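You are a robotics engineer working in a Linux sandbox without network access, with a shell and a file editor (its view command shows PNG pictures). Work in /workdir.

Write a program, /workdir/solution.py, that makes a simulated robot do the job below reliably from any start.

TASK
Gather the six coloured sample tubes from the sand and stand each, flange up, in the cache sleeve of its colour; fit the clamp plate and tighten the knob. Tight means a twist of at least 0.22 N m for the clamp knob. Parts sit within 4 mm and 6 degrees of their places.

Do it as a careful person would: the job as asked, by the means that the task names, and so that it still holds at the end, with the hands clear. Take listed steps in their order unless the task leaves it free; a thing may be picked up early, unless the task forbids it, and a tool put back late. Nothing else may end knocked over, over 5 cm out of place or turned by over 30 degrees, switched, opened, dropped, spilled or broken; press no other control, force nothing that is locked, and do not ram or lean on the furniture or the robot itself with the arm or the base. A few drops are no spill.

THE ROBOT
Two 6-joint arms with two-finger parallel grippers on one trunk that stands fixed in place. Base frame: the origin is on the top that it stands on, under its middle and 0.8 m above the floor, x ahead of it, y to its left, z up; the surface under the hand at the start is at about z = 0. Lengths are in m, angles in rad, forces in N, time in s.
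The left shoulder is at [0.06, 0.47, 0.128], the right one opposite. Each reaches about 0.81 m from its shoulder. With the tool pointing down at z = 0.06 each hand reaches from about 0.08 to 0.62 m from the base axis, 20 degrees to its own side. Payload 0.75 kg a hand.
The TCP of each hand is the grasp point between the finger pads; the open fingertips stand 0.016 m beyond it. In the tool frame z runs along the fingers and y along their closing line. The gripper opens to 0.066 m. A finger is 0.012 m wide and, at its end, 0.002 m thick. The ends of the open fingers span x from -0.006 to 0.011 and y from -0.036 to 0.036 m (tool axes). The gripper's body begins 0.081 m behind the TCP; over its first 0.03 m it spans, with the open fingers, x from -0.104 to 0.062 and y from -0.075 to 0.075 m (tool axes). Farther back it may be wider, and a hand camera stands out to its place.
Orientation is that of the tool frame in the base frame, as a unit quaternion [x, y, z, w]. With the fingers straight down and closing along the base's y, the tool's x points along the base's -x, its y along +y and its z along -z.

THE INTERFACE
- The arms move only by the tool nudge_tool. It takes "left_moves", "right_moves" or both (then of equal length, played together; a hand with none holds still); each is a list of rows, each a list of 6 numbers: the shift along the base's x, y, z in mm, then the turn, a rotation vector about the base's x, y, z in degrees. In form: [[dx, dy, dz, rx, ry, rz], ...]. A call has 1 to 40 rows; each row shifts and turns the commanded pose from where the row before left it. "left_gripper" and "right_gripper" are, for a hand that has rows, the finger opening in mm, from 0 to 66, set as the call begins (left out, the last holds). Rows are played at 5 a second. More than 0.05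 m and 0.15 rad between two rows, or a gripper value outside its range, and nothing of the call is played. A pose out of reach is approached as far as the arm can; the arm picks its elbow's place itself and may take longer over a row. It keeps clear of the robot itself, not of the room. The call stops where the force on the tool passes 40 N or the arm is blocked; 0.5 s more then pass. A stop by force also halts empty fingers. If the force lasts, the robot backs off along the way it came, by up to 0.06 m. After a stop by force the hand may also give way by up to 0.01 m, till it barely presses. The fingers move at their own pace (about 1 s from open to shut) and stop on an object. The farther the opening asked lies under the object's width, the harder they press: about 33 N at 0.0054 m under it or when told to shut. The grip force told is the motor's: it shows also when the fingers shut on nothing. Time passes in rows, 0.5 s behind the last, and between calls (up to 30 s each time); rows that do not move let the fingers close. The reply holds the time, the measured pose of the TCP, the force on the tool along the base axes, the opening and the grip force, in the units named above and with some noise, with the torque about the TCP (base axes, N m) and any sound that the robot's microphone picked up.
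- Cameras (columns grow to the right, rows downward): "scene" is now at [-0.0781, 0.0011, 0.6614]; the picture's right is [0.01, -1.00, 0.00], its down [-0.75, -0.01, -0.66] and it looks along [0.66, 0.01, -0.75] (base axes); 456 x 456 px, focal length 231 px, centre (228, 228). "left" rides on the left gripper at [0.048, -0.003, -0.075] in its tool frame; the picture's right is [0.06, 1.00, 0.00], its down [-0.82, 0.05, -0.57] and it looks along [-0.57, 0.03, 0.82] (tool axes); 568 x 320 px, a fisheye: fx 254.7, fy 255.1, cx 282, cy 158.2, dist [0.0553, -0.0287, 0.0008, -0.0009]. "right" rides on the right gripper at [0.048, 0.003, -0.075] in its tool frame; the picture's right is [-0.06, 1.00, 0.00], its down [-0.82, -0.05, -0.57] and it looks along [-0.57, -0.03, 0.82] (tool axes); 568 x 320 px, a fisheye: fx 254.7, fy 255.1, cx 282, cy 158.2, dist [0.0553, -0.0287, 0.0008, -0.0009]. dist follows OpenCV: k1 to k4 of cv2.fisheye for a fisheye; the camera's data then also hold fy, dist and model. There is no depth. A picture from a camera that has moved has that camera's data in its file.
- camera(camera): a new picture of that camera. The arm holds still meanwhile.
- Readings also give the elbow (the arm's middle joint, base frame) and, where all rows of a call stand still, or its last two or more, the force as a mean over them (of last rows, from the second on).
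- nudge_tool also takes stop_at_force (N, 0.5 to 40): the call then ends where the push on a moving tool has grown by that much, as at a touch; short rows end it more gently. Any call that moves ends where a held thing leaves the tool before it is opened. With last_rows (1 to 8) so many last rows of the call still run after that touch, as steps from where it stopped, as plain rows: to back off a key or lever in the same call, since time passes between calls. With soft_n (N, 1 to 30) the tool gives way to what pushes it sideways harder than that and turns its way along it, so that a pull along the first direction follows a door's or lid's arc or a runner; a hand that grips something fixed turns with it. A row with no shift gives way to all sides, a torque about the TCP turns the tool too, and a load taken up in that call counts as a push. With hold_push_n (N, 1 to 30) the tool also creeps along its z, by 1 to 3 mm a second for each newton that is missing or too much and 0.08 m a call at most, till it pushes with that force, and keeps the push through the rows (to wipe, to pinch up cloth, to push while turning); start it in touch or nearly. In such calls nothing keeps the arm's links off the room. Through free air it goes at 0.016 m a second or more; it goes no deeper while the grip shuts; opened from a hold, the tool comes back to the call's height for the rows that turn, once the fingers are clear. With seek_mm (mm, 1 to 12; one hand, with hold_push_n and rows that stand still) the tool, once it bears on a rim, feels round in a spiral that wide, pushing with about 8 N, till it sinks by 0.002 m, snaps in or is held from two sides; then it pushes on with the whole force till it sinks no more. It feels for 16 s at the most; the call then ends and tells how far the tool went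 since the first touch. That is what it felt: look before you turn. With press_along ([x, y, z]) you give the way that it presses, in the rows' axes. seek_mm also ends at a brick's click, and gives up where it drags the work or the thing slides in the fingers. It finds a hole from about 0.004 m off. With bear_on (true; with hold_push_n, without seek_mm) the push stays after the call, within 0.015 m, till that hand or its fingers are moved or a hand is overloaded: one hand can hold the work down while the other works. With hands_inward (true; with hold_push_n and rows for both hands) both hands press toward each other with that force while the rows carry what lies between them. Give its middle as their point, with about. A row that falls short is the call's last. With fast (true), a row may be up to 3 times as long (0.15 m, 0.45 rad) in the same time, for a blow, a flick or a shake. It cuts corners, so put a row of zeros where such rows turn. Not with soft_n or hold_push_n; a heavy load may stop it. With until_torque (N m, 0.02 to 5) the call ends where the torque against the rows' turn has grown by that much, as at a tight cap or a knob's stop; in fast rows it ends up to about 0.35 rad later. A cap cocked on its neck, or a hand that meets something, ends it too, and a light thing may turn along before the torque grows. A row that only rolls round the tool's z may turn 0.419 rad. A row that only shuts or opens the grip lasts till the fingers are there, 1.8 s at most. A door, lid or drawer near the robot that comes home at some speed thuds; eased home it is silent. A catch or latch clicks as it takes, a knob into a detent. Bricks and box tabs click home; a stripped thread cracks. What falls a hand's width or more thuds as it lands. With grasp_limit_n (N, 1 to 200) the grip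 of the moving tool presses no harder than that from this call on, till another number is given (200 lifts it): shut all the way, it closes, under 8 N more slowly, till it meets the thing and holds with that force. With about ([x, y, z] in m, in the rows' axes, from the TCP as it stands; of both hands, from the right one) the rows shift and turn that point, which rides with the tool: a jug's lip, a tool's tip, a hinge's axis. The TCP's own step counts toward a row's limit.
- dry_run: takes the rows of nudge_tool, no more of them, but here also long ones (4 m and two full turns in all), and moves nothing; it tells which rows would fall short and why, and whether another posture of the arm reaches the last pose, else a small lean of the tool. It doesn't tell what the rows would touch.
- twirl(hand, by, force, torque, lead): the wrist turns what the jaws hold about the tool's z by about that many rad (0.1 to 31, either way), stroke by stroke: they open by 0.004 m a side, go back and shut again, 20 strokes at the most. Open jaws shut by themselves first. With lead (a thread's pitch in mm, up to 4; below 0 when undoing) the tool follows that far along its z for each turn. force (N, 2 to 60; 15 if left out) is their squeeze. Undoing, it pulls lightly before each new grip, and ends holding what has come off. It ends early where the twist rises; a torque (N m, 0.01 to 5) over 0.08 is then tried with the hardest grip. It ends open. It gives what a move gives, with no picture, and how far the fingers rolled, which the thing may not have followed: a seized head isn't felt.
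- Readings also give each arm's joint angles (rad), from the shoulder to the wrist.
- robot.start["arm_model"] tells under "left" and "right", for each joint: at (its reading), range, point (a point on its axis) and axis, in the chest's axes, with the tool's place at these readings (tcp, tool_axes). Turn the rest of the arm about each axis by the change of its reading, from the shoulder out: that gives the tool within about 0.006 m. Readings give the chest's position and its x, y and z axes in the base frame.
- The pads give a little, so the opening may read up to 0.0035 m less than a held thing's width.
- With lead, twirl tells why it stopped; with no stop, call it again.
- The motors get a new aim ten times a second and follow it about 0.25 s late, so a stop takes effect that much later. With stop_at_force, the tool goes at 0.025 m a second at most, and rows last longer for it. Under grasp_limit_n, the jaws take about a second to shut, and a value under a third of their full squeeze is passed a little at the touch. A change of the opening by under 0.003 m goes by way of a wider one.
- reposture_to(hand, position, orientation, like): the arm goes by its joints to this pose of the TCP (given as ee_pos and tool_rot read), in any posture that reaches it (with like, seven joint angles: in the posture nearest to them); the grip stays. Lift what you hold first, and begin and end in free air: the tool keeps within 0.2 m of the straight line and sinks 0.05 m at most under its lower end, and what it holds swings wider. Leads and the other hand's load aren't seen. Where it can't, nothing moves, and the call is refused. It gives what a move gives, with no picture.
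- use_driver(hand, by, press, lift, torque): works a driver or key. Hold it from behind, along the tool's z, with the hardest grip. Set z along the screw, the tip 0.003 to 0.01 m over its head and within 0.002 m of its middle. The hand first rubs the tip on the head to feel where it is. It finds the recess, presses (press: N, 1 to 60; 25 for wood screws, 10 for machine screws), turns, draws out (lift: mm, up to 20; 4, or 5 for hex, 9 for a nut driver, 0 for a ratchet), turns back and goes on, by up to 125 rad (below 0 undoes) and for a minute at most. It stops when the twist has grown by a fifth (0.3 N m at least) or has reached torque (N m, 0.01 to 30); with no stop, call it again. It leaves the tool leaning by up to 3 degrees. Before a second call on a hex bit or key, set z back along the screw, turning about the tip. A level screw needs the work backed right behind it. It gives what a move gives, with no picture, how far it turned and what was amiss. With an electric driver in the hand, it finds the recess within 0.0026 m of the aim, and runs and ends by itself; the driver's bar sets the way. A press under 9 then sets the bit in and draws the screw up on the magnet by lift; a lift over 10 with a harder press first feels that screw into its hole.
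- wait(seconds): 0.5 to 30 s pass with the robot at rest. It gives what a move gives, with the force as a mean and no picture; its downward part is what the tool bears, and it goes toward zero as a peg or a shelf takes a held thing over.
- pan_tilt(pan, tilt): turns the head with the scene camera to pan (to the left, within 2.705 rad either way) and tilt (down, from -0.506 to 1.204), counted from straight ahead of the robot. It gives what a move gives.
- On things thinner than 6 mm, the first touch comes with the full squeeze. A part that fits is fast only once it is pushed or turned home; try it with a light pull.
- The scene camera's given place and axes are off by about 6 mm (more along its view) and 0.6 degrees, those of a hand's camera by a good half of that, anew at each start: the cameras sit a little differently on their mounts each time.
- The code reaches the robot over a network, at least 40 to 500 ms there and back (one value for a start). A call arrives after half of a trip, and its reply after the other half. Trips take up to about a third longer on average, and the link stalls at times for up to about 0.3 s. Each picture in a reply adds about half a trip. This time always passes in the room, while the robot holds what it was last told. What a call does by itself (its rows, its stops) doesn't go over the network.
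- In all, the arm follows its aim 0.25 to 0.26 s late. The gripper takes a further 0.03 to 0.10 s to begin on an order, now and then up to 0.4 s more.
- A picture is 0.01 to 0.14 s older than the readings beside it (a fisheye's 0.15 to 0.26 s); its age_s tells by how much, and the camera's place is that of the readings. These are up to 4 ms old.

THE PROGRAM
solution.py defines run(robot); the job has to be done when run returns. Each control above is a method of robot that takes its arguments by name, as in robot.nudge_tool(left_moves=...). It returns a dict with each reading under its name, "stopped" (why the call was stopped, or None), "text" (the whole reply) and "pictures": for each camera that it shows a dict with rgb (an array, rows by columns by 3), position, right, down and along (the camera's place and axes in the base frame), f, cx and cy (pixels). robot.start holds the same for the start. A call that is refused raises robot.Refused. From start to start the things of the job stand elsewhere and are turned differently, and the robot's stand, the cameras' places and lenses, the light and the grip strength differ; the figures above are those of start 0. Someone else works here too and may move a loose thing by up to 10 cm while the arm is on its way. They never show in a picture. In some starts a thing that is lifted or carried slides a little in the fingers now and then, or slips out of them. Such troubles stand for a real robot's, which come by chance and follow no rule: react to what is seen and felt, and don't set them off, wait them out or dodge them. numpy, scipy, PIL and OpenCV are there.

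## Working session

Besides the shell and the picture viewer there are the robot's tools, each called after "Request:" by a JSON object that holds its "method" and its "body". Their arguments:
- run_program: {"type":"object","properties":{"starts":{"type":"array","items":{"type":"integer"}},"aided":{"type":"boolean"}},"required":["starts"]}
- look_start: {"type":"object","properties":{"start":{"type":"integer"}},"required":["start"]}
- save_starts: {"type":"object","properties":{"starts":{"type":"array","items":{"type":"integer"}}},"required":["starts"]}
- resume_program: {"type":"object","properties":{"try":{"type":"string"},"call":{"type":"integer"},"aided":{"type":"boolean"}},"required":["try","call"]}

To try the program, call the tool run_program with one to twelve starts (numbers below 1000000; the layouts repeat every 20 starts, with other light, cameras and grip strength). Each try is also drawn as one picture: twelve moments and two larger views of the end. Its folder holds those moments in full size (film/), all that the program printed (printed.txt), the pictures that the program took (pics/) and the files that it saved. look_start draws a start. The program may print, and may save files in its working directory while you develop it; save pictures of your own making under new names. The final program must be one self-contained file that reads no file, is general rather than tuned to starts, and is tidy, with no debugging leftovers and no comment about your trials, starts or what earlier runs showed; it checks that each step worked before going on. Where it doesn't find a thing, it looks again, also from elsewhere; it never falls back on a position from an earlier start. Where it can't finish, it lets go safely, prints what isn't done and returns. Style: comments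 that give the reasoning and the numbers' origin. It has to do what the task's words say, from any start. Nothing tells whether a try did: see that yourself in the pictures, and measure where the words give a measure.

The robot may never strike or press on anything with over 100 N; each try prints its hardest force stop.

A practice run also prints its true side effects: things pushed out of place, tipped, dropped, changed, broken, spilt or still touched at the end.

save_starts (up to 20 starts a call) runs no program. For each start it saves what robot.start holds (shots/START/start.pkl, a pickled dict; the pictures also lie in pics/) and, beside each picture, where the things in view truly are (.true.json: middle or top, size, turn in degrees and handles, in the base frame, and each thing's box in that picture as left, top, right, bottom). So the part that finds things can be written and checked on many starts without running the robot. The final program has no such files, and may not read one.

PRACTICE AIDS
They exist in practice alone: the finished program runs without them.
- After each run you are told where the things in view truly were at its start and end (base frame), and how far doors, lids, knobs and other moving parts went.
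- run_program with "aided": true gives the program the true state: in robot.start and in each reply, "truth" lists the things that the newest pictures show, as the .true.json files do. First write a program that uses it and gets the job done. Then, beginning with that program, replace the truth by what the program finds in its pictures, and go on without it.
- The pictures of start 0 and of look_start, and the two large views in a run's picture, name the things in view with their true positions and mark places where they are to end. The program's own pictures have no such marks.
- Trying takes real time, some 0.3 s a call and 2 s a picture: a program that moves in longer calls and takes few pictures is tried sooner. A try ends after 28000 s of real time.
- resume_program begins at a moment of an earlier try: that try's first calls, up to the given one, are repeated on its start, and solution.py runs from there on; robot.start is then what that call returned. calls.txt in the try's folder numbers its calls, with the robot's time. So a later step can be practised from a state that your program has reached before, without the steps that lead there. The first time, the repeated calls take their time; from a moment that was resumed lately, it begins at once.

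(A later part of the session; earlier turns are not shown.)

```bash
cd /workdir && cat src/k_job.py && cat dev/debug.py
```

```text
# ---------------------------------------------------------------- the whole job

# The order to look for things in: a colour that may be mistaken comes after those that it is mistaken for.
SEARCH = ["plate", "yellow", "red", "green", "blue", "purple", "orange", "knob"]
PATIENCE = 20  # steps that may go wrong before the job is given up


class Job(Clamp):
    def survey(self):
        """Calibrate the arms, find all things and plan; after a trouble it goes on where it stopped."""
        if len(self.sightings) < 12:
            self.sightings = []
            self.calibrate()
        overview = self.overview()
        for name in SEARCH:
            if name not in self.things:
                self.locate(name, overview)
        self.beds = [self.things[colour] for colour in COLOURS]
        self.list_ways()

    def count_loads(self):
        """A thing that has left the fingers is lost under where they were."""
        for arm in self.arms:
            if arm.load and not self.holds(arm, arm.load):
                name, middle = arm.load, apply(arm.tool @ arm.grip, SHAPES[arm.load].middle)
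                below = shift(z=self.level(middle)) @ resting(name, *middle[:2])[0]
                self.lose(name, self.seat(name) if self.in_line(arm)[0] < 0.02 else below)
                arm.load = None

    def put_down(self, arm):
        self.lift_clear(arm)
        self.watch(arm, arm)
        self.lay(arm, self.lay_spot(arm.load, [(1, arm, inverse(arm.grip))])[0])

    def take_stock(self):
        """Get the hands empty and know again where everything is."""
        self.count_loads()
        for arm in self.arms:
            if arm.load:
                self.lift_clear(arm)
        if self.follow_cache() > 10 * MM:
            self.list_ways()
        for arm in self.arms:
            if arm.load:
                self.put_down(arm)

    def step(self):
        """Do the next thing that is to be done."""
        missing = [name for name in SEARCH if name not in self.things]
        if missing:
            self.locate(missing[0])
        elif not self.done >= set(COLOURS):
            arm = self.fetch(self.next_tube())
            if arm:
                self.stand(arm)
        elif "plate" not in self.done or "knob" not in self.done:
            if "plate" not in self.done:
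                self.take_stock()  # the plate hides the stud, so the cache's place has to be known beforehand
            arm = self.fetch("knob" if "plate" in self.done else "plate")
            if arm:
                self.fit(arm)
        else:
            self.tighten()

    def work(self):
        troubles, unsure = 0, False
        for _ in range(100):
            if self.twist or troubles > PATIENCE:
                break
            try:
                if not self.ways:
                    self.survey()
                elif unsure:
                    self.take_stock()
                else:
                    self.step()
                unsure = False
            except (Trouble, ValueError, cv2.error) as trouble:  # the latter two: a fit with nothing to work on
                print(f"Looking again: {trouble}.")
                troubles, unsure = troubles + 1, True

    def let_go(self, arm):
        """Lay the load down, or at least let it down onto what is under it before the jaws open."""
        try:
            self.put_down(arm)
        except Trouble:
            if arm.load:
                T, balls = arm.tool @ arm.grip, self.obstacles()
                while lowest(arm.load, T) > 4 * MM and gap(moved(T, BALLS[arm.load]), balls) > 4 * MM:
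                    T = shift(z=-3 * MM) @ T
                arm.glide(T @ inverse(arm.grip), 0.3, free=False)
                self.release(arm, T)

    def finish(self):
        """Leave the hands empty and clear, and say how the job stands."""
        self.count_loads()
        for arm in sorted(self.arms, key=lambda arm: not arm.load):
            try:
                if arm.load:
                    self.let_go(arm)
                self.park(arm)
            except Trouble as trouble:
                print(f"At the end, {trouble}.")
        left = [f"the {name}{' tube' * (name in COLOURS)} is not in its place"
                for name in SHAPES if name not in self.done]
        if (self.twist or 0) < TIGHT:
            print("Not done:", "; ".join(left + ["the knob is not tight"]) + ".")
        else:
            print(f"Done: the tubes stand in their sleeves, the plate is on, the knob took about {self.twist:.2f} N m.")


def run(robot):
    job = Job(robot)
    try:
        job.work()
    finally:
        job.finish()


# ======== DEV ONLY
import pickle, time as _time, os
np.set_printoptions(precision=4, suppress=True, linewidth=200)
LOG = []; EVENTS = []; NCALL = [0]; JOB = [None]
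def P(*a):
    j = JOB[0]
    with open('dbg.txt', 'a') as f: print(f"[{NCALL[0]} {j.link.reply['clock'] if j else 0:.0f}s cpu{_time.process_time():.0f}]", *a, file=f)
def mm(v): return np.round(np.asarray(v) * 1000, 1)
TRUTH = {}
_call = Link.call
def call(self, name, **k):
    NCALL[0] += 1
    r = _call(self, name, **k)
    for t in r.get('truth') or []: TRUTH[t['name']] = t
    LOG.append((name, k, {a: b for a, b in r.items() if a != 'pictures'}))
    if r.get('stopped'): P('STOPPED', name, r['stopped'], r['text'][:300])
    if 'sound' in r.get('text', '').lower() or 'short' in r.get('text', '').lower(): P('TEXT', [l for l in r['text'].split('\n') if 'sound' in l.lower() or 'short' in l.lower()])
    if name == 'camera': LASTPIC[0] = (NCALL[0], r['pictures'][k['camera']])
    return r
LASTPIC = [None]
Link.call = call
_follow = Arm.follow
def follow(self, path, *a, **k):
    q0 = self.q
    r = _follow(self, path, *a, **k)
    T = tool_at(self.hand, path[-1])
    P(' follow', self.hand, 'to', mm(T[:3, 3]).round(), 'd', ((path[-1] - q0) * 1000).round().astype(int), 'e', ((self.q - path[-1]) * 1000).round().astype(int), 'mm', mm(self.tool[:3, 3] - T[:3, 3]), 'w', mm(self.width), 'F', self.reading('ft_force'), 'M', self.reading('torque'), 'sag', (self.sag*1000).round().astype(int))
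    return r
Arm.follow = follow
def state(job):
    return dict(cache=job.cache, things=dict(job.things), head=job.head, extra={k: v for k, v in job.__dict__.items() if k in ('done', 'beds', 'lost', 'eyes', 'turns', 'twist')},
                sightings=[(job.arms.index(s[0]),) + tuple(s[1:]) for s in job.sightings],
                arms=[{k: v for k, v in a.__dict__.items() if k not in ('link', 'lens')} for a in job.arms])
def restore(job, s):
    job.cache, job.things, job.head = s['cache'], dict(s['things']), s['head']; job.__dict__.update(s['extra'])
    if job.beds and len(job.beds[0]) == 3: job.beds = [lying(*b) for b in job.beds]
    job.sightings = [(job.arms[x[0]],) + tuple(x[1:]) for x in s['sightings']]
    for a, d in zip(job.arms, s['arms']): a.__dict__.update(d)
def checkpoint(job, tag=''):
    pickle.dump(state(job), open(f'state_{NCALL[0]}.pkl', 'wb')); P('checkpoint', NCALL[0], tag)
def _wrap_pic(fn):
    def w(self, *a):
        p = fn(self, *a); n, data = LASTPIC[0]
        pickle.dump(dict(data=data, camera=p.camera, state=state(self), reply={k: v for k, v in self.link.reply.items() if k != 'pictures'}, truth=dict(TRUTH), arm=a[0].hand if a else None), open(f'pic_{n}.pkl', 'wb'))
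        p.n = n
        return p
    return w
Sight.picture = _wrap_pic(Sight.picture); Sight.overview = _wrap_pic(Sight.overview)
def truth_err(name, T):
    t = TRUTH.get(name + ' sample tube') or TRUTH.get('clamp ' + name)
    if not t: return ''
    return f"truth off {mm(apply(T, (t['size'][2] / 2) * UP) - t['centre'])} tilt {t['tilt']} yaw {t['yaw']}"
_sc = Sight.sight_cache
def sight_cache(self, arm, picture, **k):
    r = _sc(self, arm, picture, **k)
    P('sight_cache', arm.hand, r, 'zero', np.degrees(arm.zero).round(2), 'mount', mm((inverse(arm.told_mount) @ arm.mount)[:3, 3]), 'cache', mm(self.cache[:3, 3]), np.degrees(rotvec(self.cache[:3, :3])).round(2))
    if r:
        a, ang, seen, w = self.sightings[-1]; off = inverse(self.cache @ seen) @ arm.tool @ arm.mount
        P('   resid', mm(off[:3, 3]), np.degrees(rotvec(off[:3, :3])).round(2), 'whit', (w @ np.r_[off[:3, 3], rotvec(off[:3, :3])]).round(1))
    return r
Sight.sight_cache = sight_cache
_fit = Fit.__init__
FITS = []
def fit_init(self, *a, **k):
    _fit(self, *a, **k); FITS.append((np.round(self.share, 2).tolist(), np.round(self.found).tolist()))
Fit.__init__ = fit_init
_cf = Sight.find
def find(self, picture, name, *a):
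    FITS.clear(); share, T = _cf(self, picture, name, *a)
    P('find', picture.n, name, round(share, 2), 'at', mm(apply(T, SHAPES[name].middle)).round(), 'lean', round(lean(T) / DEG), truth_err(name, T), len(FITS), [(f[0][0], int(f[1][0])) for f in sorted(FITS, reverse=True)[:4]])
    return share, T
Sight.find = find
_fc = Sight.follow_cache
def follow_cache(self):
    FITS.clear(); r = _fc(self); P('follow_cache', mm(r), FITS); return r
Sight.follow_cache = follow_cache
def save_log(): pickle.dump(LOG, open('log.pkl', 'wb'))
import glob as _glob, traceback
def resumed(robot, cls, run, n, start):
    class R:
        def __getattr__(s, k): return getattr(robot, k)
    r = R(); r.start = pickle.load(open(f'/workdir/shots/{start}/start.pkl', 'rb'))
    j = JOB[0] = cls(r); d = _glob.glob(f'/workdir/runs/{run}*')[0]
    if os.path.exists(f'{d}/state_{n}.pkl'): restore(j, pickle.load(open(f'{d}/state_{n}.pkl', 'rb')))
    else: restore(j, pickle.load(open(f'{d}/pic_{n}.pkl', 'rb'))['state'])
    NCALL[0] = n
    j.link.reply = robot.start
    if 'left_joint angles' not in robot.start: j.link.reply = pickle.load(open(f'{d}/pic_{n}.pkl', 'rb'))['reply']
    return j
_watch = Hands.watch
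def watch(self, arm, *a, **k):
    FITS.clear(); g0 = arm.grip; T0 = arm.tool @ g0
    try: return _watch(self, arm, *a, **k)
    finally:
        if arm.load:
            d = arm.grip @ inverse(g0); T = arm.tool @ arm.grip
            P('watch', a[0].hand, arm.load, FITS, 'grip change', mm(d[:3, 3]), np.degrees(rotvec(d[:3, :3])).round(1), 'origin in cache', mm((inverse(self.cache) @ T)[:3, 3]), 'lean', round(lean(T) / DEG, 1), truth_err(arm.load, T))
Hands.watch = watch
def _trace(cls, name):
    fn = getattr(cls, name)
    def w(self, *a, **k):
        P('>>', name, [getattr(x, 'hand', x) for x in a if isinstance(x, (str, Arm, float, int))])
        return fn(self, *a, **k)
    setattr(cls, name, w)
for _n in ('take', 'release', 'station', 'lay'): _trace(Hands, _n)
_trace(Tubes, 'stand'); _trace(Planner, 'fetch'); _trace(Sight, 'locate')
_jaws = Arm.jaws
def jaws(self, o):
    _jaws(self, o); P(' jaws', self.hand, mm(o), '->', mm(self.width), self.reading('grip_force'))
Arm.jaws = jaws

_leave = Tubes.leave
def leave(self, arm, T, w):
    FITS.clear(); name = arm.load
    try: return _leave(self, arm, T, w)
    finally: P('leave', name, name in self.done, FITS, truth_err(name, T))
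Tubes.leave = leave
def _cp(name):
    fn = getattr(Job, name)
    def w(self):
        checkpoint(self, f'{name} done {len(self.done)}'); return fn(self)
    setattr(Job, name, w)
_cp('step'); _cp('take_stock'); _cp('finish')
_Tinit = Trouble.__init__
def _ti(self, *a): _Tinit(self, *a); P('TROUBLE', *a)
Trouble.__init__ = _ti
def tr(name='knob'):
    t = TRUTH.get('clamp ' + name)
    return f"{name} {mm(t['centre'])} tilt {t['tilt']} yaw {t['yaw']}" if t else ''
_sp = Clamp.sight_post
def sight_post(self, arm):
    FITS.clear(); r = _sp(self, arm)
    K = arm.tool @ arm.grip if arm.load else self.things['knob']
    P('sight_post', r, FITS, 'cache', mm(self.cache[:2, 3]), 'knob', mm((inverse(self.cache) @ K)[:3, 3]), tr(), tr('plate')); return r
Clamp.sight_post = sight_post
_h = Tubes.in_line
def in_line(self, arm):
    r = _h(self, arm); P('in_line', arm.load, mm(r), tr(arm.load)); return r
Tubes.in_line = in_line
for _n in ('fit', 'tighten'): _trace(Clamp, _n)
_st = Clamp.stroke
def stroke(self, arm, hold, yaws, twists, close):
    n = len(twists)
    try: return _st(self, arm, hold, yaws, twists, close)
    finally: P('stroke', arm.hand, round(yaws[0] / DEG), round(yaws[-1] / DEG), close, 'median', np.median(twists).round(2), 'strain', strains(twists)[[-6, -1]].round(2), 'brace', self.other(arm).reading('ft_force'), tr('plate'), (np.array(twists[n:]) * 100).round().astype(int).tolist(), tr()); checkpoint(self, 'stroke')
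Clamp.stroke = stroke
_run = run
def run(robot):
    global Job
    class J(Job):
        def __init__(s, r): super().__init__(r); JOB[0] = s
    Job0, Job = Job, J
    try: _run(robot)
    finally: save_log(); Job = Job0
```

```bash
cd /workdir && cat src/d_arm.py src/e_cell.py
```

```text
# ---------------------------------------------------------------- moving an arm

OPEN = 66 * MM
# Half the width of each joint's dead band: the aim has to lead by this much before friction lets go.
PLAY = np.array([4, 9, 5.5, 4, 3, 5]) * 1e-3
# About how far hand and load move for each radian of a joint.
LEVER = np.array([0.55, 0.55, 0.45, 0.25, 0.3, 0.15])
# Points of the tool frame by which an error of the hand's pose is judged.
SPAN = 0.04 * np.array([[1, 0, 0], [-0.5, 0.87, 0], [-0.5, -0.87, 0]])


class Link:
    """The robot's calls, keeping the newest readings."""

    def __init__(self, robot):
        self.robot, self.reply = robot, robot.start

    def call(self, name, **arguments):
        try:
            reply = getattr(self.robot, name)(**arguments)
        except self.robot.Refused as refusal:
            raise Trouble(f"{name} was refused: {refusal}") from None
        if "left_joint angles" in reply:
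            self.reply = reply
        return reply


def step_count(A, B, length, angle):
    """How many steps of at most this length and angle lead from one pose to the other."""
    return max(np.linalg.norm(B[:3, 3] - A[:3, 3]) / length, np.linalg.norm(rotvec(B[:3, :3] @ A[:3, :3].T)) / angle)


def rows_between(A, B):
    """Rows of nudge_tool from one pose to the next, split to keep under its 0.05 m and 0.15 rad."""
    n = 1 + int(step_count(A, B, 0.048, 0.145))
    return [(np.r_[(B[:3, 3] - A[:3, 3]) / MM, rotvec(B[:3, :3] @ A[:3, :3].T) / DEG] / n).tolist()] * n


def line(hand, A, B):
    """Joint angles along the straight line between two tool poses, or None if it leaves the arm's range."""
    n = 2 + int(step_count(A, B, 0.015, 0.06))
    path = [solve(hand, between(A, B, part), 0.07) for part in np.linspace(0, 1, n)]
    return None if any(q is None for q in path) else path


class Arm:
    """One arm. Its angles and poses are true ones: the readings plus the calibrated zero errors."""

    def __init__(self, link, hand):
        self.link, self.hand = link, hand
        self.zero = np.zeros(6)
        picture = link.reply["pictures"][hand]
        self.lens = Lens(picture)
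        self.mount = self.told_mount = inverse(self.tool) @ told_pose(picture)
        self.aim = None  # the pose that the robot is commanded to, while that is known
        self.sag = np.zeros(6)  # where the joints rest, less their aims, with friction left out
        self.load = self.grip = None  # name of what it holds, and that thing's pose in the tool frame
        self.bearing = False  # whether it holds the cache down

    def reading(self, name):
        return np.asarray(self.link.reply[f"{self.hand}_{name}"], float)

    @property
    def q(self):
        return np.delete(self.reading("joint angles"), 2) + self.zero  # the third reading belongs to no joint

    @property
    def tool(self):
        return tool_at(self.hand, self.q)

    @property
    def width(self):
        return float(self.reading("grip_width"))

    def sync(self):
        """In free air: learn the commanded pose again, which a stop or a search leaves unknown."""
        if self.aim is None:
            q = self.q - self.zero - self.sag
            T = tool_at(self.hand, q)
            with contextlib.suppress(Trouble):  # if refused, the next move starts from the readings
                self.link.call("reposture_to", hand=self.hand, position=T[:3, 3].tolist(),
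                               orientation=Rotation.from_matrix(T[:3, :3]).as_quat().tolist(),
                               like=np.insert(q, 2, 0).tolist())
                self.aim = T

    def nudge(self, rows, opening=None):
        """Play rows; returns why they were stopped, or None."""
        options = {} if opening is None else {self.hand + "_gripper": float(opening / MM)}
        for first in range(0, len(rows), 40):
            reply = self.link.call("nudge_tool", **{self.hand + "_moves": rows[first:first + 40]}, **options)
            if reply["stopped"]:
                self.aim = None
                return reply["stopped"]
        return None

    def jaws(self, opening):
        self.nudge([[0] * 6], opening)

    def follow(self, path, pace=1.0, free=True, opening=None):
        """Go through the joint angles of path, at 0.17 m/s times pace; returns why it was stopped, or None.

        Each joint's aim leads by its dead band. It ends in the band's middle, where the joint does not creep.
        Where the hand moved freely, the error that is left corrects the sag for the next move.
        """
        if any(q is None for q in path):
            raise Trouble(f"the {self.hand} arm does not reach there")
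        corners = [self.q, *path]
        dense = np.vstack([np.linspace(a, b, 1 + int(np.abs(b - a).max() / 0.03), endpoint=False)
                           for a, b in zip(corners, corners[1:])] + [path[-1]])
        poses = [tool_at(self.hand, q) for q in dense]
        steps = [max(step_count(A, B, 0.034, 0.12), np.abs(b - a).max() / 0.2)
                 for A, B, a, b in zip(poses, poses[1:], dense, dense[1:])]
        length = np.r_[0, np.cumsum(steps)] / pace
        # The speed builds up and dies down over three rows, since the joints overshoot a sudden stop.
        n = int(length[-1] + min(3.99, 2 + 4 * length[-1]))
        time = np.r_[0, np.cumsum(np.minimum(np.minimum(np.arange(n) + 0.5, n - 0.5 - np.arange(n)), 3))]
        goals = np.array([np.interp(time / time[-1] * length[-1], length, joint) for joint in dense.T]).T
        rate = np.diff(goals, axis=0) / np.diff(time)[:, None] * time[-1]
        way = np.clip(rate / 0.0015, -1, 1)
        aims = goals[1:] + way * PLAY
        aims = [tool_at(self.hand, q - self.zero - self.sag) for q in (*aims, aims[-1], aims[-1], goals[-1])]
        known = self.aim is not None
        start = self.aim if known else tool_at(self.hand, self.q - self.zero)  # a stop sets the aim to the reading
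        self.aim = aims[-1] if known else None
        stopped = self.nudge([row for A, B in zip([start] + aims, aims) for row in rows_between(A, B)], opening)
        if free and known and not stopped:
            error = np.clip(-self.correction(poses[-1], SPAN), -0.02, 0.02)
            self.sag = np.clip(self.sag + 0.7 * np.abs(way[-1]) * error, -0.06, 0.06)
        return stopped

    def glide(self, T, pace=0.5, **options):
        """Go straight to a tool pose."""
        return self.follow(line(self.hand, self.tool, T) or [None], pace, **options)

    def miss(self, T, points=SPAN):
        """How far the worst of these points of the tool frame is from where the pose T has it."""
        return np.linalg.norm(apply(self.tool, points) - apply(T, points), axis=1).max()

    def correction(self, T, points):
        """Small joint steps that bring the points to their places; steps that hardly move them are left out."""
        now = apply(self.tool, points).ravel()
        J = np.array([apply(tool_at(self.hand, self.q + d), points).ravel() - now for d in 1e-6 * np.eye(6)]).T / 1e-6
        return np.linalg.solve(J.T @ J + 0.03 ** 2 * np.eye(6), J.T @ (apply(T, points).ravel() - now))

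    def settle(self, T, within, points=SPAN, tries=5):
        """In free air: correct until these points of the tool frame are within so much of their places."""
        for _ in range(tries):
            if self.miss(T, points) < within or self.follow([self.q + self.correction(T, points)], 0.5):
                break
        return self.miss(T, points)


# ---------------------------------------------------------------- what stands where, and the ways round it

MARGIN = 22 * MM  # kept clear on the way: friction and cut corners take the hand up to 10 mm off its path


class Cell:
    """The two arms with what is known of the things round them."""

    def __init__(self, robot):
        self.link = Link(robot)
        self.arms = [Arm(self.link, hand) for hand in SIDE]
        self.cache = None
        self.things = {}  # poses of the things that no hand holds
        self.lost = {}  # where the things that are lost were last
        self.done = set()  # the things that are in their places
        self.random = np.random.default_rng(0)

    def other(self, arm):
        return self.arms[1 - self.arms.index(arm)]

    def move_cache(self, T):
        """Take T as the cache's pose; what rests on it goes along."""
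        change, self.cache = T @ inverse(self.cache), T
        for name, thing in self.things.items():
            if lowest(name, thing) > FLOOR - 5 * MM:
                self.things[name] = change @ thing

    def bodies(self, without=None):
        """Shapes and poses of all that is known, the cache first."""
        held = {arm.load: arm.tool @ arm.grip for arm in self.arms if arm.load}
        known = {"cache": self.cache, **self.things, **held}
        return [(SHAPES.get(name, CACHE), T) for name, T in known.items() if name != without]

    def level(self, points):
        """The height of what lies under each point: the plate in its place, the cache's foot or the sand."""
        at, deck = apply(inverse(self.cache), points), PLACES["plate"][2] + 4 * MM
        over_plate = ("plate" in self.done) & (at[..., 2] > deck) & (np.hypot(at[..., 0], at[..., 1]) < 0.08)
        over_foot = (at[..., 2] > FLOOR) & (distance(at * (1, 1, 0) + 0.015 * UP, FOOT_BALLS) < 0.01)
        return np.select([over_plate, over_foot], [deck, FLOOR], 0.0)

    def obstacles(self, without=()):
        """Balls of the cache and of the things that no hand holds."""
        if self.cache is None:
            return np.zeros((0, 4))
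        balls = [moved(self.cache, CACHE_BALLS)]
        balls += [moved(T, BALLS[name]) for name, T in self.things.items() if name not in without]
        # What was lost near the cache may lie on it or lean against it.
        if any(np.linalg.norm(T[:2, 3] - self.cache[:2, 3]) < 0.15 for T in self.lost.values()):
            balls.append(moved(self.cache, beads(0.06 * UP, 0.16 * UP, 0.13)))
        return np.vstack(balls)

    @staticmethod
    def balls_of(arm, q=None):
        q = arm.q if q is None else q
        load = [moved(tool_at(arm.hand, q) @ arm.grip, BALLS[arm.load])] if arm.load else []
        return np.vstack([arm_balls(arm.hand, q, arm.width)] + load)

    def room(self, hand, q, opening, balls, load=None, sand=1.0):
        """Least gap between an arm, with the balls of its load, and the obstacles, the bounds and the sand.

        The height over the sand counts sand times.
        """
        T, elbow, wrist = forward(hand, q)
        near = balls[np.linalg.norm(balls[:, :3] - apply(T, -0.09 * UP), axis=1) - balls[:, 3] < 0.22]
        gaps, points = [gap(beads(wrist, elbow, 0.04), balls)], []
        for hull, place in gripper(T, opening):
            gaps.append((hull.distance(apply(inverse(place), near[:, :3])) - near[:, 3]).min(initial=0.08))
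            points.append(np.c_[apply(place, hull.corners), np.zeros(len(hull.corners))])
        if load is not None:
            points.append(moved(T, load))
            gaps.append(gap(points[-1], balls))
        x, y, z, r = np.vstack(points).T
        # The head's mast and the arms' pedestals stand behind the hands. The open sand ends 0.44 m to either side
        # of the cache; higher up, the gear that stands there leaves 0.06 m more.
        aside = np.abs(y - (0 if self.cache is None else self.cache[1, 3]))
        bounds = [np.hypot(x, y) - 0.09, np.hypot(x - 0.06, np.abs(y) - 0.47) - 0.11,
                  np.clip(z + 0.32, 0.44, 0.5) - aside]
        return min(*gaps, sand * (z - r).min(), (np.array(bounds) - r).min())

    def route(self, arm, goal, balls, opening):
        """Corners of a clear way in joint space (two random trees grown toward each other), or None."""
        load = moved(arm.grip, BALLS[arm.load]) if arm.load else None
        ends = np.array([arm.q, goal])
        # Twice the margin over the sand passes over pebbles and over a tube that is not known of.
        room_at = functools.partial(self.room, arm.hand, opening=opening, balls=balls, load=load, sand=0.5)
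        spare = np.array([room_at(q) for q in ends])

        def length(a, b):
            return np.linalg.norm((b - a) * LEVER, axis=-1)

        def reach(a, b):
            """The last clear point from a toward b. Close to tight ends, less than the margin has to do."""
            part, last = 0.0, a
            while True:
                q = a + min(part, 1) * (b - a)
                need = min(MARGIN, (spare - 3 * MM + 0.12 * length(ends, q)).min())
                room = room_at(q)
                if room < need:
                    return last
                if part >= 1:
                    return b
                part, last = part + max(8 * MM, 0.7 * (room - need)) / (length(a, b) + 1e-9), q

        def grow(tree, target):
            near = min(tree, key=lambda branch: length(branch[-1], target))
            tree.append(near + [reach(near[-1], target)])
            return tree[-1][-1]

        def search():
            trees, target = ([[ends[0]]], [[goal]]), goal
            for round_ in range(300):
                one, two = trees[::1 if round_ % 2 == 0 else -1]
                tip = grow(one, target)
                if grow(two, tip) is tip:
                    return trees[0][-1] + trees[1][-1][-2::-1]
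                scatter = self.random.normal(size=6) * (0.03 + 0.002 * round_) / LEVER
                target = np.clip(ends[0] + self.random.random() * (goal - ends[0]) + scatter, LOW, HIGH)
            return None

        def shortened(path):
            """The way with corners cut between random points of it."""
            for _ in range(30):
                path = path[:1] + [q for p, q in zip(path, path[1:]) if length(p, q) > 1e-6]
                if len(path) > 2:
                    i, j = sorted(self.random.choice(len(path) - 1, 2, replace=False))
                    parts = self.random.choice([0, 1, *self.random.random(2)], 2)
                    a, b = (path[k] + part * (path[k + 1] - path[k]) for k, part in zip((i, j), parts))
                    if reach(a, b) is b:
                        path = path[:i + 1] + [a, b] + path[j + 1:]

        # The shortest of several ways keeps a load low and near the cache.
        paths = [shortened(path) for path in itertools.islice(iter(search, None), 5 if arm.load else 2)]
        return [*min(paths, key=lambda p: length(p[:-1], p[1:]).sum())[1:-1], goal] if paths else None

    def travel(self, arm, goal, opening=None, later=()):
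        """Take an arm through free air to the angles goal. The other arm makes way, also for the angles later."""
        if goal is None:
            raise Trouble(f"the {arm.hand} arm does not reach there")
        other, width = self.other(arm), max(arm.width, opening or 0)
        busy = other.load or other.bearing
        arm.sync()
        if not busy and any(gap(self.balls_of(arm, q), self.balls_of(other)) < 0.03 for q in (goal, *later)):
            self.park(other)
        for last in (False, True):
            # The robot keeps its arms apart by a margin of its own, which must not cut a move short.
            path = self.route(arm, goal, np.vstack([self.obstacles(), self.balls_of(other) + (0, 0, 0, 0.01)]), width)
            if path is not None:
                break
            if last or busy:
                raise Trouble(f"no clear way for the {arm.hand} arm")
            self.park(other)
        stopped = arm.follow(path, 0.8 if arm.load else 1.0, opening=opening)
        if stopped or np.abs((arm.q - goal) * LEVER).max() > 0.03:
            arm.aim = None
            raise Trouble(f"the {arm.hand} arm did not get there: {stopped}")

    def park(self, arm):
        """Rest the hand high on its own side, out of the other's way and of the head camera's view."""
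        side = SIDE[arm.hand]
        goal = solve(arm.hand, aimed(-side * 40 * DEG, 90 * DEG, (0.25, side * 0.33, 0.3)))
        if np.abs(arm.q - goal).max() > 0.1:
            arm.sync()
            path = self.route(arm, goal, np.vstack([self.obstacles(), self.balls_of(self.other(arm))]), arm.width)
            if path is None or arm.follow(path):
                raise Trouble(f"the {arm.hand} arm cannot get clear")
```

```bash
cd /workdir && cat src/g_hands.py src/h_plan.py src/i_tubes.py
```

```text
# ---------------------------------------------------------------- taking, watching and letting go

BACK, LIFT = 60 * MM, 60 * MM  # the straight stretches before and after a grasp
WIDTHS = {**{c: 27 * MM for c in COLOURS}, "plate": 32 * MM, "knob": 40 * MM}  # across the part that is gripped
HAND_SPREAD = np.repeat([1.5 * MM, 0.3 * DEG], 3)  # what the calibration leaves of a hand's error


def in_jaws(grip):
    """The pose of a round thing in the tool frame, its x axis toward the fingertips."""
    return frame(grip[:3, 2], UP, grip[:3, 3])


class Hands(Sight):
    def way_out(self, name, T):
        """The shifts that lift a thing at T. A tube is first drawn out of the sleeves or from under the plate."""
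        if name in COLOURS and abs(T[2, 2]) > 0.7:
            return [shift(*MOUTH * np.sign(T[2, 2]) * T[:3, 2])]
        if name in COLOURS and "plate" in self.things:
            away = min(landmarks(name, T) - self.things["plate"][:3, 3], key=np.linalg.norm)
            short = 0.1 - np.linalg.norm(away[:2])  # the plate's radius and the flange's, and 5 mm more
            if short > 0 > away[2]:
                aside = short * (unit(away * (1, 1, 0)) + 0.2 * UP)
                return [shift(*aside), shift(*aside + LIFT * UP)]
        return [shift(z=LIFT)]

    def merit(self, arm, poses, opening, balls):
        """1 and a little more for tool poses with 12 mm of room and 0.15 rad of range to spare, 0 for none."""
        angles = [solve(arm.hand, T) for T in poses]
        if any(q is None for q in angles):
            return 0.0
        # The sand's level is well known, so half of that room is enough over it.
        room = min(self.room(arm.hand, q, opening, balls, sand=2) for q in angles) / (12 * MM)
        spare = min(leeway(q) for q in angles) / 0.15
        return max(0.0, min(room, spare, 1) * (1 + 0.05 * min(room, 1.5) + 0.05 * min(spare, 3)))

    def grasp_merit(self, arm, name, T, hold, balls):
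        """Merit of a grasp on a thing at T, best with the jaws closing level, and the opening to go there with."""
        tool = T @ hold
        poses = [tool, tool @ shift(z=-BACK)] + [lift @ tool for lift in self.way_out(name, T)]
        level = 1 - 0.3 * abs(tool[2, 1])
        return max((share * level * self.merit(arm, poses, WIDTHS[name] + more, balls), WIDTHS[name] + more)
                   for more, share in ((18 * MM, 1), (12 * MM, 0.8)))

    def around(self, name):
        """Obstacles to a grasp. The fingertips pass close over what the thing rests on, so that counts as lower."""
        balls = self.obstacles([name])
        balls[balls[:, 2] + balls[:, 3] < lowest(name, self.things[name]) + 8 * MM, 2] -= 8 * MM
        return balls

    def holds(self, arm, name):
        # The pads give by up to 3.5 mm, and a tube is 20 mm thick away from its collars.
        return -0.013 < arm.width - WIDTHS[name] < 0.004

    def aim_at(self, arm, name, hold):
        """Look again at a thing, which may have been moved: tool pose and opening for the grasp."""
        before = self.things[name]
        share, T = self.find(self.picture(arm), name, before)
        if share < FAIR or apart(name, T, before) > 15 * MM:
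            if share > SURE:
                self.found(name, T)
            else:
                self.lose(name, T if share > FAIR else before)
            raise Trouble(f"the {name} is not where it was")
        self.things[name] = T = frame(T[:3, 2], before[:3, 0], T[:3, 3])
        merit, opening = self.grasp_merit(arm, name, T, hold, self.around(name))
        if not merit:
            raise Trouble(f"no room to grasp the {name}")
        return T @ hold, opening

    def take(self, arm, name, hold):
        """Pick a thing up with the tool at the pose hold in its frame."""
        start = solve(arm.hand, self.things[name] @ hold @ shift(z=-BACK), 0.1)
        self.travel(arm, start, OPEN)
        try:
            for back in (0.035, 0):
                T, opening = self.aim_at(arm, name, hold)
                T = T @ shift(z=-back)
                if arm.glide(T, 0.3, opening=opening) or arm.settle(T, 2 * MM, tries=2) > 6 * MM:
                    self.lose(name, self.things[name])
                    raise Trouble(f"the hand was held up on its way to the {name}")
            arm.jaws(0)
            if not self.holds(arm, name):
                arm.jaws(opening)
                self.lose(name, self.things[name])
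                raise Trouble(f"the jaws missed the {name}")
        except Trouble:
            arm.glide(tool_at(arm.hand, start), free=False)
            raise
        # Closing, the jaws bring the thing's axis into their middle plane.
        thing = self.things.pop(name)
        grip = inverse(arm.tool) @ thing
        grip[1, 2:] = 0
        arm.load, arm.grip = name, in_jaws(grip)
        for lift in self.way_out(name, thing):
            arm.glide(lift @ T, 0.35)
        self.watch(arm, arm)

    def check_load(self, arm):
        if not self.holds(arm, arm.load):
            raise Trouble(f"the {arm.load} slipped out of the fingers")

    def station(self, arm, points, postures):
        """Bring the other hand's camera to watch points, clear of the postures that arm is going to take."""
        watcher, options, purpose = self.other(arm), [], f"held {arm.load}"
        balls = np.vstack([self.obstacles()] + [self.balls_of(arm, q) + (0, 0, 0, 0.015) for q in (arm.q, *postures)])
        for seen, q, camera in self.vantages(watcher, points, balls, 0.025, (0.19, 0.24, 0.3), (25, 40, 55, 70)):
            way = points.mean(0) - camera[:3, 3]
            # A thing can slide only across the jaws' closing line, which shows best when looking along that line.
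            score = 3 * seen + 0.7 * abs(unit(way) @ arm.tool[:3, 1]) - 3 * np.linalg.norm(way)
            # A picture tells depth worst, so after a miss another line of sight is sought.
            score -= 0.5 * self.staleness(purpose, camera) + 0.2 * np.linalg.norm((q - watcher.q) * LEVER)
            options.append((score, q, camera))
        if not options:
            raise Trouble("no place to watch from")
        options = sorted(options, key=lambda o: -o[0])[:25]
        bodies = self.bodies(arm.load)
        best = max(options, key=lambda o: o[0] + 2 * View(watcher.lens, o[2], []).sees(points, bodies, 0.025).mean())
        self.eyes[purpose].append(best[2][:3, 3])
        self.travel(watcher, best[1], OPEN)

    def watch(self, arm, watcher):
        """Measure with watcher's camera how arm's load sits in the jaws; the other hand sees it against the cache."""
        self.check_load(arm)
        picture = self.picture(watcher)
        camera, tool, shape, others = picture.camera, arm.tool, SHAPES[arm.load], self.bodies(arm.load)
        # The load is freest in the jaws' plane. Against its own camera the hand's pose is not in doubt.
        count, doubt = (1, 0.01) if watcher is arm else (2, 1)
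        spread = np.r_[doubt * HAND_SPREAD, np.array([8, 1.5, 8]) * MM, np.array([0.7, 6, 0.7]) * DEG]

        def fitted(grip):
            return Fit(picture, lambda x: (camera @ small(x[:6]), [(shape, tool @ small(x[6:]) @ grip), *others]),
                       spread, count)

        # It may have slid along its axis or swung about the pads, too far for the fit to find from the old grip.
        grips = np.array([pose(turn((0, swing * DEG, 0))) @ arm.grip @ shift(z=slide * MM)
                          for swing in sorted(range(-75, 76, 5), key=abs) for slide in (0, -7, 7, -15, 15, -25, 25)])
        slid = grips[Cover(picture, shape, others)(tool @ grips).argmax()]
        fit = max(fitted(arm.grip), fitted(slid), key=lambda f: f.found[0])
        if min(fit.share[1:], default=1) < FAIR:
            raise Trouble("the cache is not where it was")
        seen = fit.share[0] > FAIR and fit.found[0] > 30
        if seen:
            arm.grip = in_jaws(inverse(tool) @ fit.bodies[0][1])
        return seen

    def release(self, arm, T):
        """Let go of the load, which then rests at T, and draw the hand off by the roomiest way."""
        name, arm.load = arm.load, None
        self.things[name] = T
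        tool, balls = arm.tool, self.obstacles()
        back, options = -tool[:3, 2], [(-1, OPEN, [None])]
        openings = {min(arm.width + more, OPEN) for more in (0.02, 0.028, OPEN)}
        for opening, way in itertools.product(sorted(openings, reverse=True), (back, back * (1, 1, 0), UP)):
            path = line(arm.hand, tool, shift(*BACK * unit(way)) @ tool) if np.linalg.norm(way) > 0.3 else None
            if path:
                rooms = [min(self.room(arm.hand, q, opening, balls, sand=2), 0.02) for q in path]
                options.append((min(rooms) + 0.5 * np.mean(rooms) + 0.5 * rooms[-1], opening, path))
        _, opening, path = max(options, key=lambda o: o[0])
        arm.jaws(opening)
        arm.follow(path, 0.4)

    def lay(self, arm, spot):
        """Lay the load down at spot; a look has to find it there."""
        name = arm.load
        self.travel(arm, solve(arm.hand, shift(z=LIFT) @ spot @ inverse(arm.grip), 0.1))
        self.watch(arm, arm)
        T = spot @ inverse(arm.grip)
        arm.glide(shift(z=0.02) @ T)
        arm.settle(shift(z=0.02) @ T, 2 * MM, tries=2)
        self.check_load(arm)
        arm.glide(shift(z=-1 * MM) @ T, 0.15, free=False)
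        self.release(arm, spot)
        share, T = self.find(self.picture(arm), name, spot)
        if share > FAIR and apart(name, T, spot) < 15 * MM:
            self.things[name] = T
        else:
            self.lose(name, spot)


# ---------------------------------------------------------------- which hand, which hold, which order

def tube_hold(tilt, side, at=148 * MM, roll=0.0, over=9 * MM):
    """Tool pose in a lying tube's frame, leaning toward the flange by tilt and round the tube by roll.

    The camera may be on either side. At 148 mm from the tip the pads span both collars, and 9 mm over
    the sand the open fingertips pass over the crumbs, which are up to 8 mm high.
    """
    T = frame(heading(roll, tilt), side * heading(roll, tilt + 90 * DEG), at * UP) @ shift(x=-2.5 * MM)
    world = lying(0, 0, 0) @ T
    tips = apply(world, MM * np.array([(x, y, 16) for x in (-6, 11) for y in (-22, 22)]))
    return T @ shift(z=(tips[:, 2].min() - over) / -world[2, 2])


def round_hold(pitch, side=1):
    """Tool pose in the frame of plate or knob, along its x axis and dipping by pitch; side 1 has the camera below.

    The pads' middle is on the axis, at the height that keeps the fingertips 6 mm over the underside or,
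    when they come from below, 3.5 mm under the knob's top.
    """
    height = np.interp(pitch, (-45 * DEG, 35 * DEG), (9.5 * MM, 17.5 * MM))
    return frame(heading(0, pitch), side * heading(0, pitch + 90 * DEG), height * UP) @ shift(-2.5 * MM, 0, -9 * MM)


def sides(T):
    """A thing's pose, turned about its axis so that x points each way that the hand may come: from above if it lies."""
    if abs(T[2, 2]) < 0.1 and T[2, 3] < FLOOR:
        return [frame(T[:3, 2], -UP, T[:3, 3])]
    return [T @ spin(yaw) for yaw in YAWS]


# Holds with their worth. The more the tool leans, the less of the pads is on a tube. The arms cannot point
# straight down over the post, so plate and knob are held from the side, where a dip of 40 degrees reaches best.
TUBE_HOLDS = [(worth, tube_hold(tilt * DEG, side))
              for worth, tilt in ((1, 0), (1, 12), (0.9, 24), (0.75, 36)) for side in (1, -1)]
ROUND_HOLDS = [(1 - abs(pitch - 40) / 100, round_hold(pitch * DEG)) for pitch in range(35, 61, 5)]
HOLDS = {**{c: TUBE_HOLDS for c in COLOURS}, "plate": ROUND_HOLDS, "knob": ROUND_HOLDS}
# More holds, which serve only to shift a thing or to turn it over.
AWKWARD_HOLDS = [(0.7 * math.cos(tilt * DEG) - abs(roll) / 100,
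                  tube_hold(tilt * DEG, side, at * MM, roll * DEG, 5 * MM))
                 for tilt in (-55, -40, -20, 0, 20, 40, 55) for side in (1, -1)
                 for at in (55, 95, 148) for roll in (-18, 0, 18)]
SHIFTING = {**{c: AWKWARD_HOLDS for c in COLOURS},
            **{name: [(0.8, round_hold(pitch * DEG, side)) for pitch in pitches for side in (1, -1)]
               for name, pitches in (("plate", (60, 80)), ("knob", (-60, -45, 0, 60, 80)))}}
RELAY = 0.45  # laying a thing down to grasp it anew is worth as much as a cramped grasp
# The height at which each thing is brought over its place, 25 mm clear of the sleeve or the stud.
HOVER = {name: (MOUTH if name in COLOURS else STUD_TOP) + 25 * MM for name in SHAPES}


class Planner(Hands):
    def __init__(self, robot):
        super().__init__(robot)
        self.ways = {}
        self.beds = []  # the tubes' first poses
        self.tried = collections.Counter()  # grasps per thing, arm and hold
        self.turns = collections.Counter()  # attempts per thing and number of things done

    def seat(self, name, z=None, yaw=0.0):
        """A thing's pose in its place, or at the height z in line with it."""
        return self.cache @ shift(*PLACES[name][:2], PLACES[name][2] if z is None else z) @ spin(yaw)

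    def way_down(self, name, yaw, hold):
        """Tool poses at a thing's place, halfway up and hovering."""
        return [self.seat(name, z, yaw) @ hold for z in np.linspace(PLACES[name][2], HOVER[name], 3)]

    def place_merit(self, arm, name, yaw, hold, balls):
        # Nothing stands beside the post's top, and the holds keep the fingers over what is under it.
        balls = balls if name in COLOURS else balls[:0]
        return self.merit(arm, self.way_down(name, yaw, hold), WIDTHS[name] + 19 * MM, balls)

    def list_ways(self):
        """All ways to put each thing in its place, with their merit at the bare cache and beside each standing tube."""
        bare = moved(self.cache, CACHE_BALLS)
        heads = {c: moved(self.seat(c), TUBE_BALLS[TUBE_BALLS[:, 2] > MOUTH - FLOOR - 0.02]) for c in COLOURS}
        for name in SHAPES:
            self.ways[name] = []
            for arm, (k, (worth, hold)), yaw in itertools.product(self.arms, enumerate(HOLDS[name]), YAWS):
                merit = worth * self.place_merit(arm, name, yaw, hold, bare)
                if merit:
                    beside = {c: self.place_merit(arm, name, yaw, hold, heads[c]) for c in COLOURS if name in COLOURS}
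                    self.ways[name].append((arm, k, merit, beside))

    def open_ways(self, name, done):
        """Merit of the best way to a thing's place for each arm and hold, with the tubes done standing."""
        best = collections.defaultdict(float)
        for arm, k, merit, beside in self.ways[name]:
            best[arm, k] = max(best[arm, k], min([merit] + [beside[c] for c in done if c in beside]))
        return {key: merit for key, merit in best.items() if merit}

    def best_side(self, arm, name, T, hold, balls):
        """Merit of a hold on a thing at T from the best side, and the thing's pose turned to that side."""
        return max(((self.grasp_merit(arm, name, side, hold, balls)[0], side) for side in sides(T)), key=lambda o: o[0])

    def best_grasp(self, name, T, ways, balls):
        """Merit, arm, hold and side of the best grasp on a thing at T that also takes it to its place."""
        options = []
        for (arm, k), way in ways.items():
            merit, side = self.best_side(arm, name, T, HOLDS[name][k][1], balls)
            options.append((min(merit, way) + 0.01 * merit * way, arm, k, side))
        # A hold that has been tried yields to one that is nearly as good.
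        return max(options, key=lambda o: o[0] * 0.85 ** self.tried[name, o[1], o[2]], default=(0, None, None, None))

    def next_tube(self):
        """The first tube of the best order: a standing tube may bar a sleeve, and a lying one a grasp."""
        loose = frozenset(COLOURS) - self.done
        fixed = self.obstacles(loose)

        @functools.cache
        def grasp(colour, arm, k, other, lies):
            balls = fixed if other == colour else moved(self.things[other] if lies else self.seat(other), TUBE_BALLS)
            return self.best_side(arm, colour, self.things[colour], TUBE_HOLDS[k][1], balls)[0]

        @functools.cache
        def order(left):
            # Laying a tube down anew is easier the fewer others lie about.
            options, relay = [], RELAY * (1 - 0.05 * len(left))
            for colour in sorted(left):
                merit = max((min(way, max(relay * way, min(grasp(colour, *key, c, c in left) for c in loose)))
                             for key, way in self.open_ways(colour, set(COLOURS) - left).items()), default=0)
                # A tube that keeps giving trouble lets another one go first.
                merit *= max(0.05, 0.5 ** max(self.turns[colour, len(COLOURS) - len(left)] - 1, 0))
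                options.append((math.log(merit + 1e-3) + order(left - {colour})[0], colour))
            return max(options, default=(0, None))

        return order(loose)[1]

    def spots(self, name):
        """Lists of poses to lay a thing down in: where the tubes lay, as there are no crumbs there, else between."""
        beds = [(*apply(T, TUBE_LENGTH / 2 * UP)[:2], math.atan2(T[1, 2], T[0, 2])) for T in self.beds]
        if name in COLOURS:
            yield [lying(x, y, yaw + flip) for x, y, yaw in beds for flip in (0, math.pi)]
        else:
            yield [T for x, y, _ in beds for T in resting(name, x, y)]
        # The sand is known to reach as far as the tubes lay.
        edges = ConvexHull(np.vstack([moved(T, TUBE_BALLS)[:, :2] for T in self.beds])).equations
        grid = itertools.product(np.arange(0.1, 0.6, 0.05), np.arange(-0.4, 0.4, 0.05))
        yield [T for at in grid for T in resting(name, *at)
               if (landmarks(name, T)[:, :2] @ edges[:, :2].T + edges[:, 2]).max() < 0]

    def lay_spot(self, name, holds):
        """Where to lay a thing so that it can be taken to its place from there: the spot and the entry of holds.

        holds lists the (merit, arm, tool pose in the thing's frame, ...) with which it may be laid down.
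        """
        balls, ways, options = self.obstacles([name]), self.open_ways(name, self.done), [(0,)]
        ways = {key: way for key, way in ways.items() if way > 0.8 * max(ways.values())}
        for spots in self.spots(name):
            for spot in spots:
                free = gap(moved(spot, BALLS[name]), balls)
                onward = self.best_grasp(name, spot, ways, balls)[0] if free > 0.02 else 0
                for entry in holds if onward > 0.2 else ():
                    merit, side = self.best_side(entry[1], name, spot, inverse(in_jaws(inverse(entry[2]))), balls)
                    options.append((min(merit, onward, entry[0]) * (1 + 3 * min(free, 0.06)), side, entry))
            best = max(options, key=lambda o: o[0])
            if best[0] > RELAY * max(entry[0] for entry in holds):
                break
        if not best[0]:
            raise Trouble(f"no place to lay the {name} down")
        return best[1:]

    def fetch(self, name):
        """Pick a thing up so that it can be put in its place, and return that arm.

        Where no grasp allows that, it is laid down where one does, and None is returned.
        """
        balls, T, ways = self.around(name), self.things[name], self.open_ways(name, self.done)
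        merit, arm, k, side = self.best_grasp(name, T, ways, balls)
        self.turns[name, len(self.done)] += 1
        if merit < RELAY * max(ways.values(), default=1):
            holds = [(worth * grasp, a, hold, at) for a in self.arms for worth, hold in HOLDS[name] + SHIFTING[name]
                     for grasp, at in [self.best_side(a, name, T, hold, balls)]]
            holds = sorted((entry for entry in holds if entry[0] > 1.2 * merit), key=lambda entry: -entry[0])[:8]
            if holds:
                spot, (_, arm, hold, self.things[name]) = self.lay_spot(name, holds)
                self.take(arm, name, hold)
                self.lay(arm, spot)
                return None
        if not merit:
            self.lose(name, T)
            raise Trouble(f"no hand can take the {name}")
        self.tried[name, arm, k] += 1
        self.things[name] = side
        self.take(arm, name, HOLDS[name][k][1])
        return arm


# ---------------------------------------------------------------- the tubes

class Tubes(Planner):
    def best_yaw(self, arm):
        """From which side the load is best put in its place as it sits in the jaws now, turning the hand little."""
        balls, hold = self.obstacles(), inverse(arm.grip)
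        options = [(self.place_merit(arm, arm.load, yaw, hold, balls),
                    (self.seat(arm.load, None, yaw) @ hold)[:3, 1] @ arm.tool[:3, 1], yaw)
                   for yaw in np.arange(-180, 180, 5) * DEG]
        merit, _, yaw = max(options, key=lambda o: o[0] + 0.01 * o[1])
        if merit < 0.15:
            raise Trouble(f"the {arm.load} sits too badly in the jaws")
        return yaw

    def stand(self, arm):
        """Bring the tube in the jaws over its sleeve, and lower it into that under the other hand's camera."""
        colour, watcher = arm.load, self.other(arm)
        points = apply(self.seat(colour, MOUTH), np.outer(np.linspace(-0.03, 0.17, 9), UP))
        for _ in range(4):
            yaw = self.best_yaw(arm)
            postures = [solve(arm.hand, T) for T in self.way_down(colour, yaw, inverse(arm.grip))]
            self.travel(arm, postures[-1], later=postures)
            self.station(arm, points, postures)
            if (self.watch(arm, watcher)
                    and self.place_merit(arm, colour, yaw, inverse(arm.grip), self.obstacles()) > 0.15
                    and self.enter(arm, yaw)):
                break
        else:
            raise Trouble(f"the {colour} tube does not go into its sleeve")
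        arm.glide(self.seat(colour, FLOOR - 1 * MM, yaw) @ inverse(arm.grip), 0.3, free=False)
        self.leave(arm, self.seat(colour), watcher)

    def enter(self, arm, yaw):
        """Lower the tip 25 mm into the sleeve, whose bore leaves 1.5 mm all round; returns whether it is seen there."""
        above, inside = (self.seat(arm.load, MOUTH + z, yaw) @ inverse(arm.grip) for z in (8 * MM, -25 * MM))
        arm.glide(above, 0.3)
        arm.settle(above, 1.5 * MM, apply(arm.grip, [(0, 0, 0), (0.02, 0, 0.08), (0, 0.02, 0.08)]))
        self.check_load(arm)
        arm.glide(inside, 0.15, free=False)
        self.watch(arm, self.other(arm))
        aside, height = self.in_line(arm)
        if height < MOUTH - 12 * MM and aside < 8 * MM:
            return True
        self.lift_clear(arm)
        return False

    def in_line(self, arm):
        """How far the load's lower end is beside the axis of its place, and how high."""
        x, y, z = (inverse(self.seat(arm.load, 0)) @ arm.tool @ arm.grip)[:3, 3]
        return math.hypot(x, y), z

    def lift_clear(self, arm):
        """Draw the load up, if it may be in its sleeve or on the post."""
        aside, height = self.in_line(arm)
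        if aside < 0.04 and height < HOVER[arm.load] - 5 * MM:
            arm.glide(shift(z=HOVER[arm.load] - height) @ arm.tool, 0.3, free=False)

    def leave(self, arm, T, watcher):
        """Let go of the load at T. It is done once watcher's camera sees it there, within the task's 4 mm."""
        name = arm.load
        self.release(arm, T)
        picture = self.picture(watcher)
        camera, others = picture.camera, self.bodies(name)
        fit = Fit(picture, lambda x: (camera @ small(x[:6]), [(SHAPES[name], T @ small(x[6:])), *others]),
                  np.r_[HAND_SPREAD, 1 * MM, 1 * MM, 8 * MM, DEG, DEG, 1e-5], 2)
        if fit.share[0] < FAIR or fit.found[0] < 12 or abs(fit.x[8]) > 4 * MM:
            self.lose(name, T)
            raise Trouble(f"the {name} is not seen in its place")
        self.done.add(name)
```

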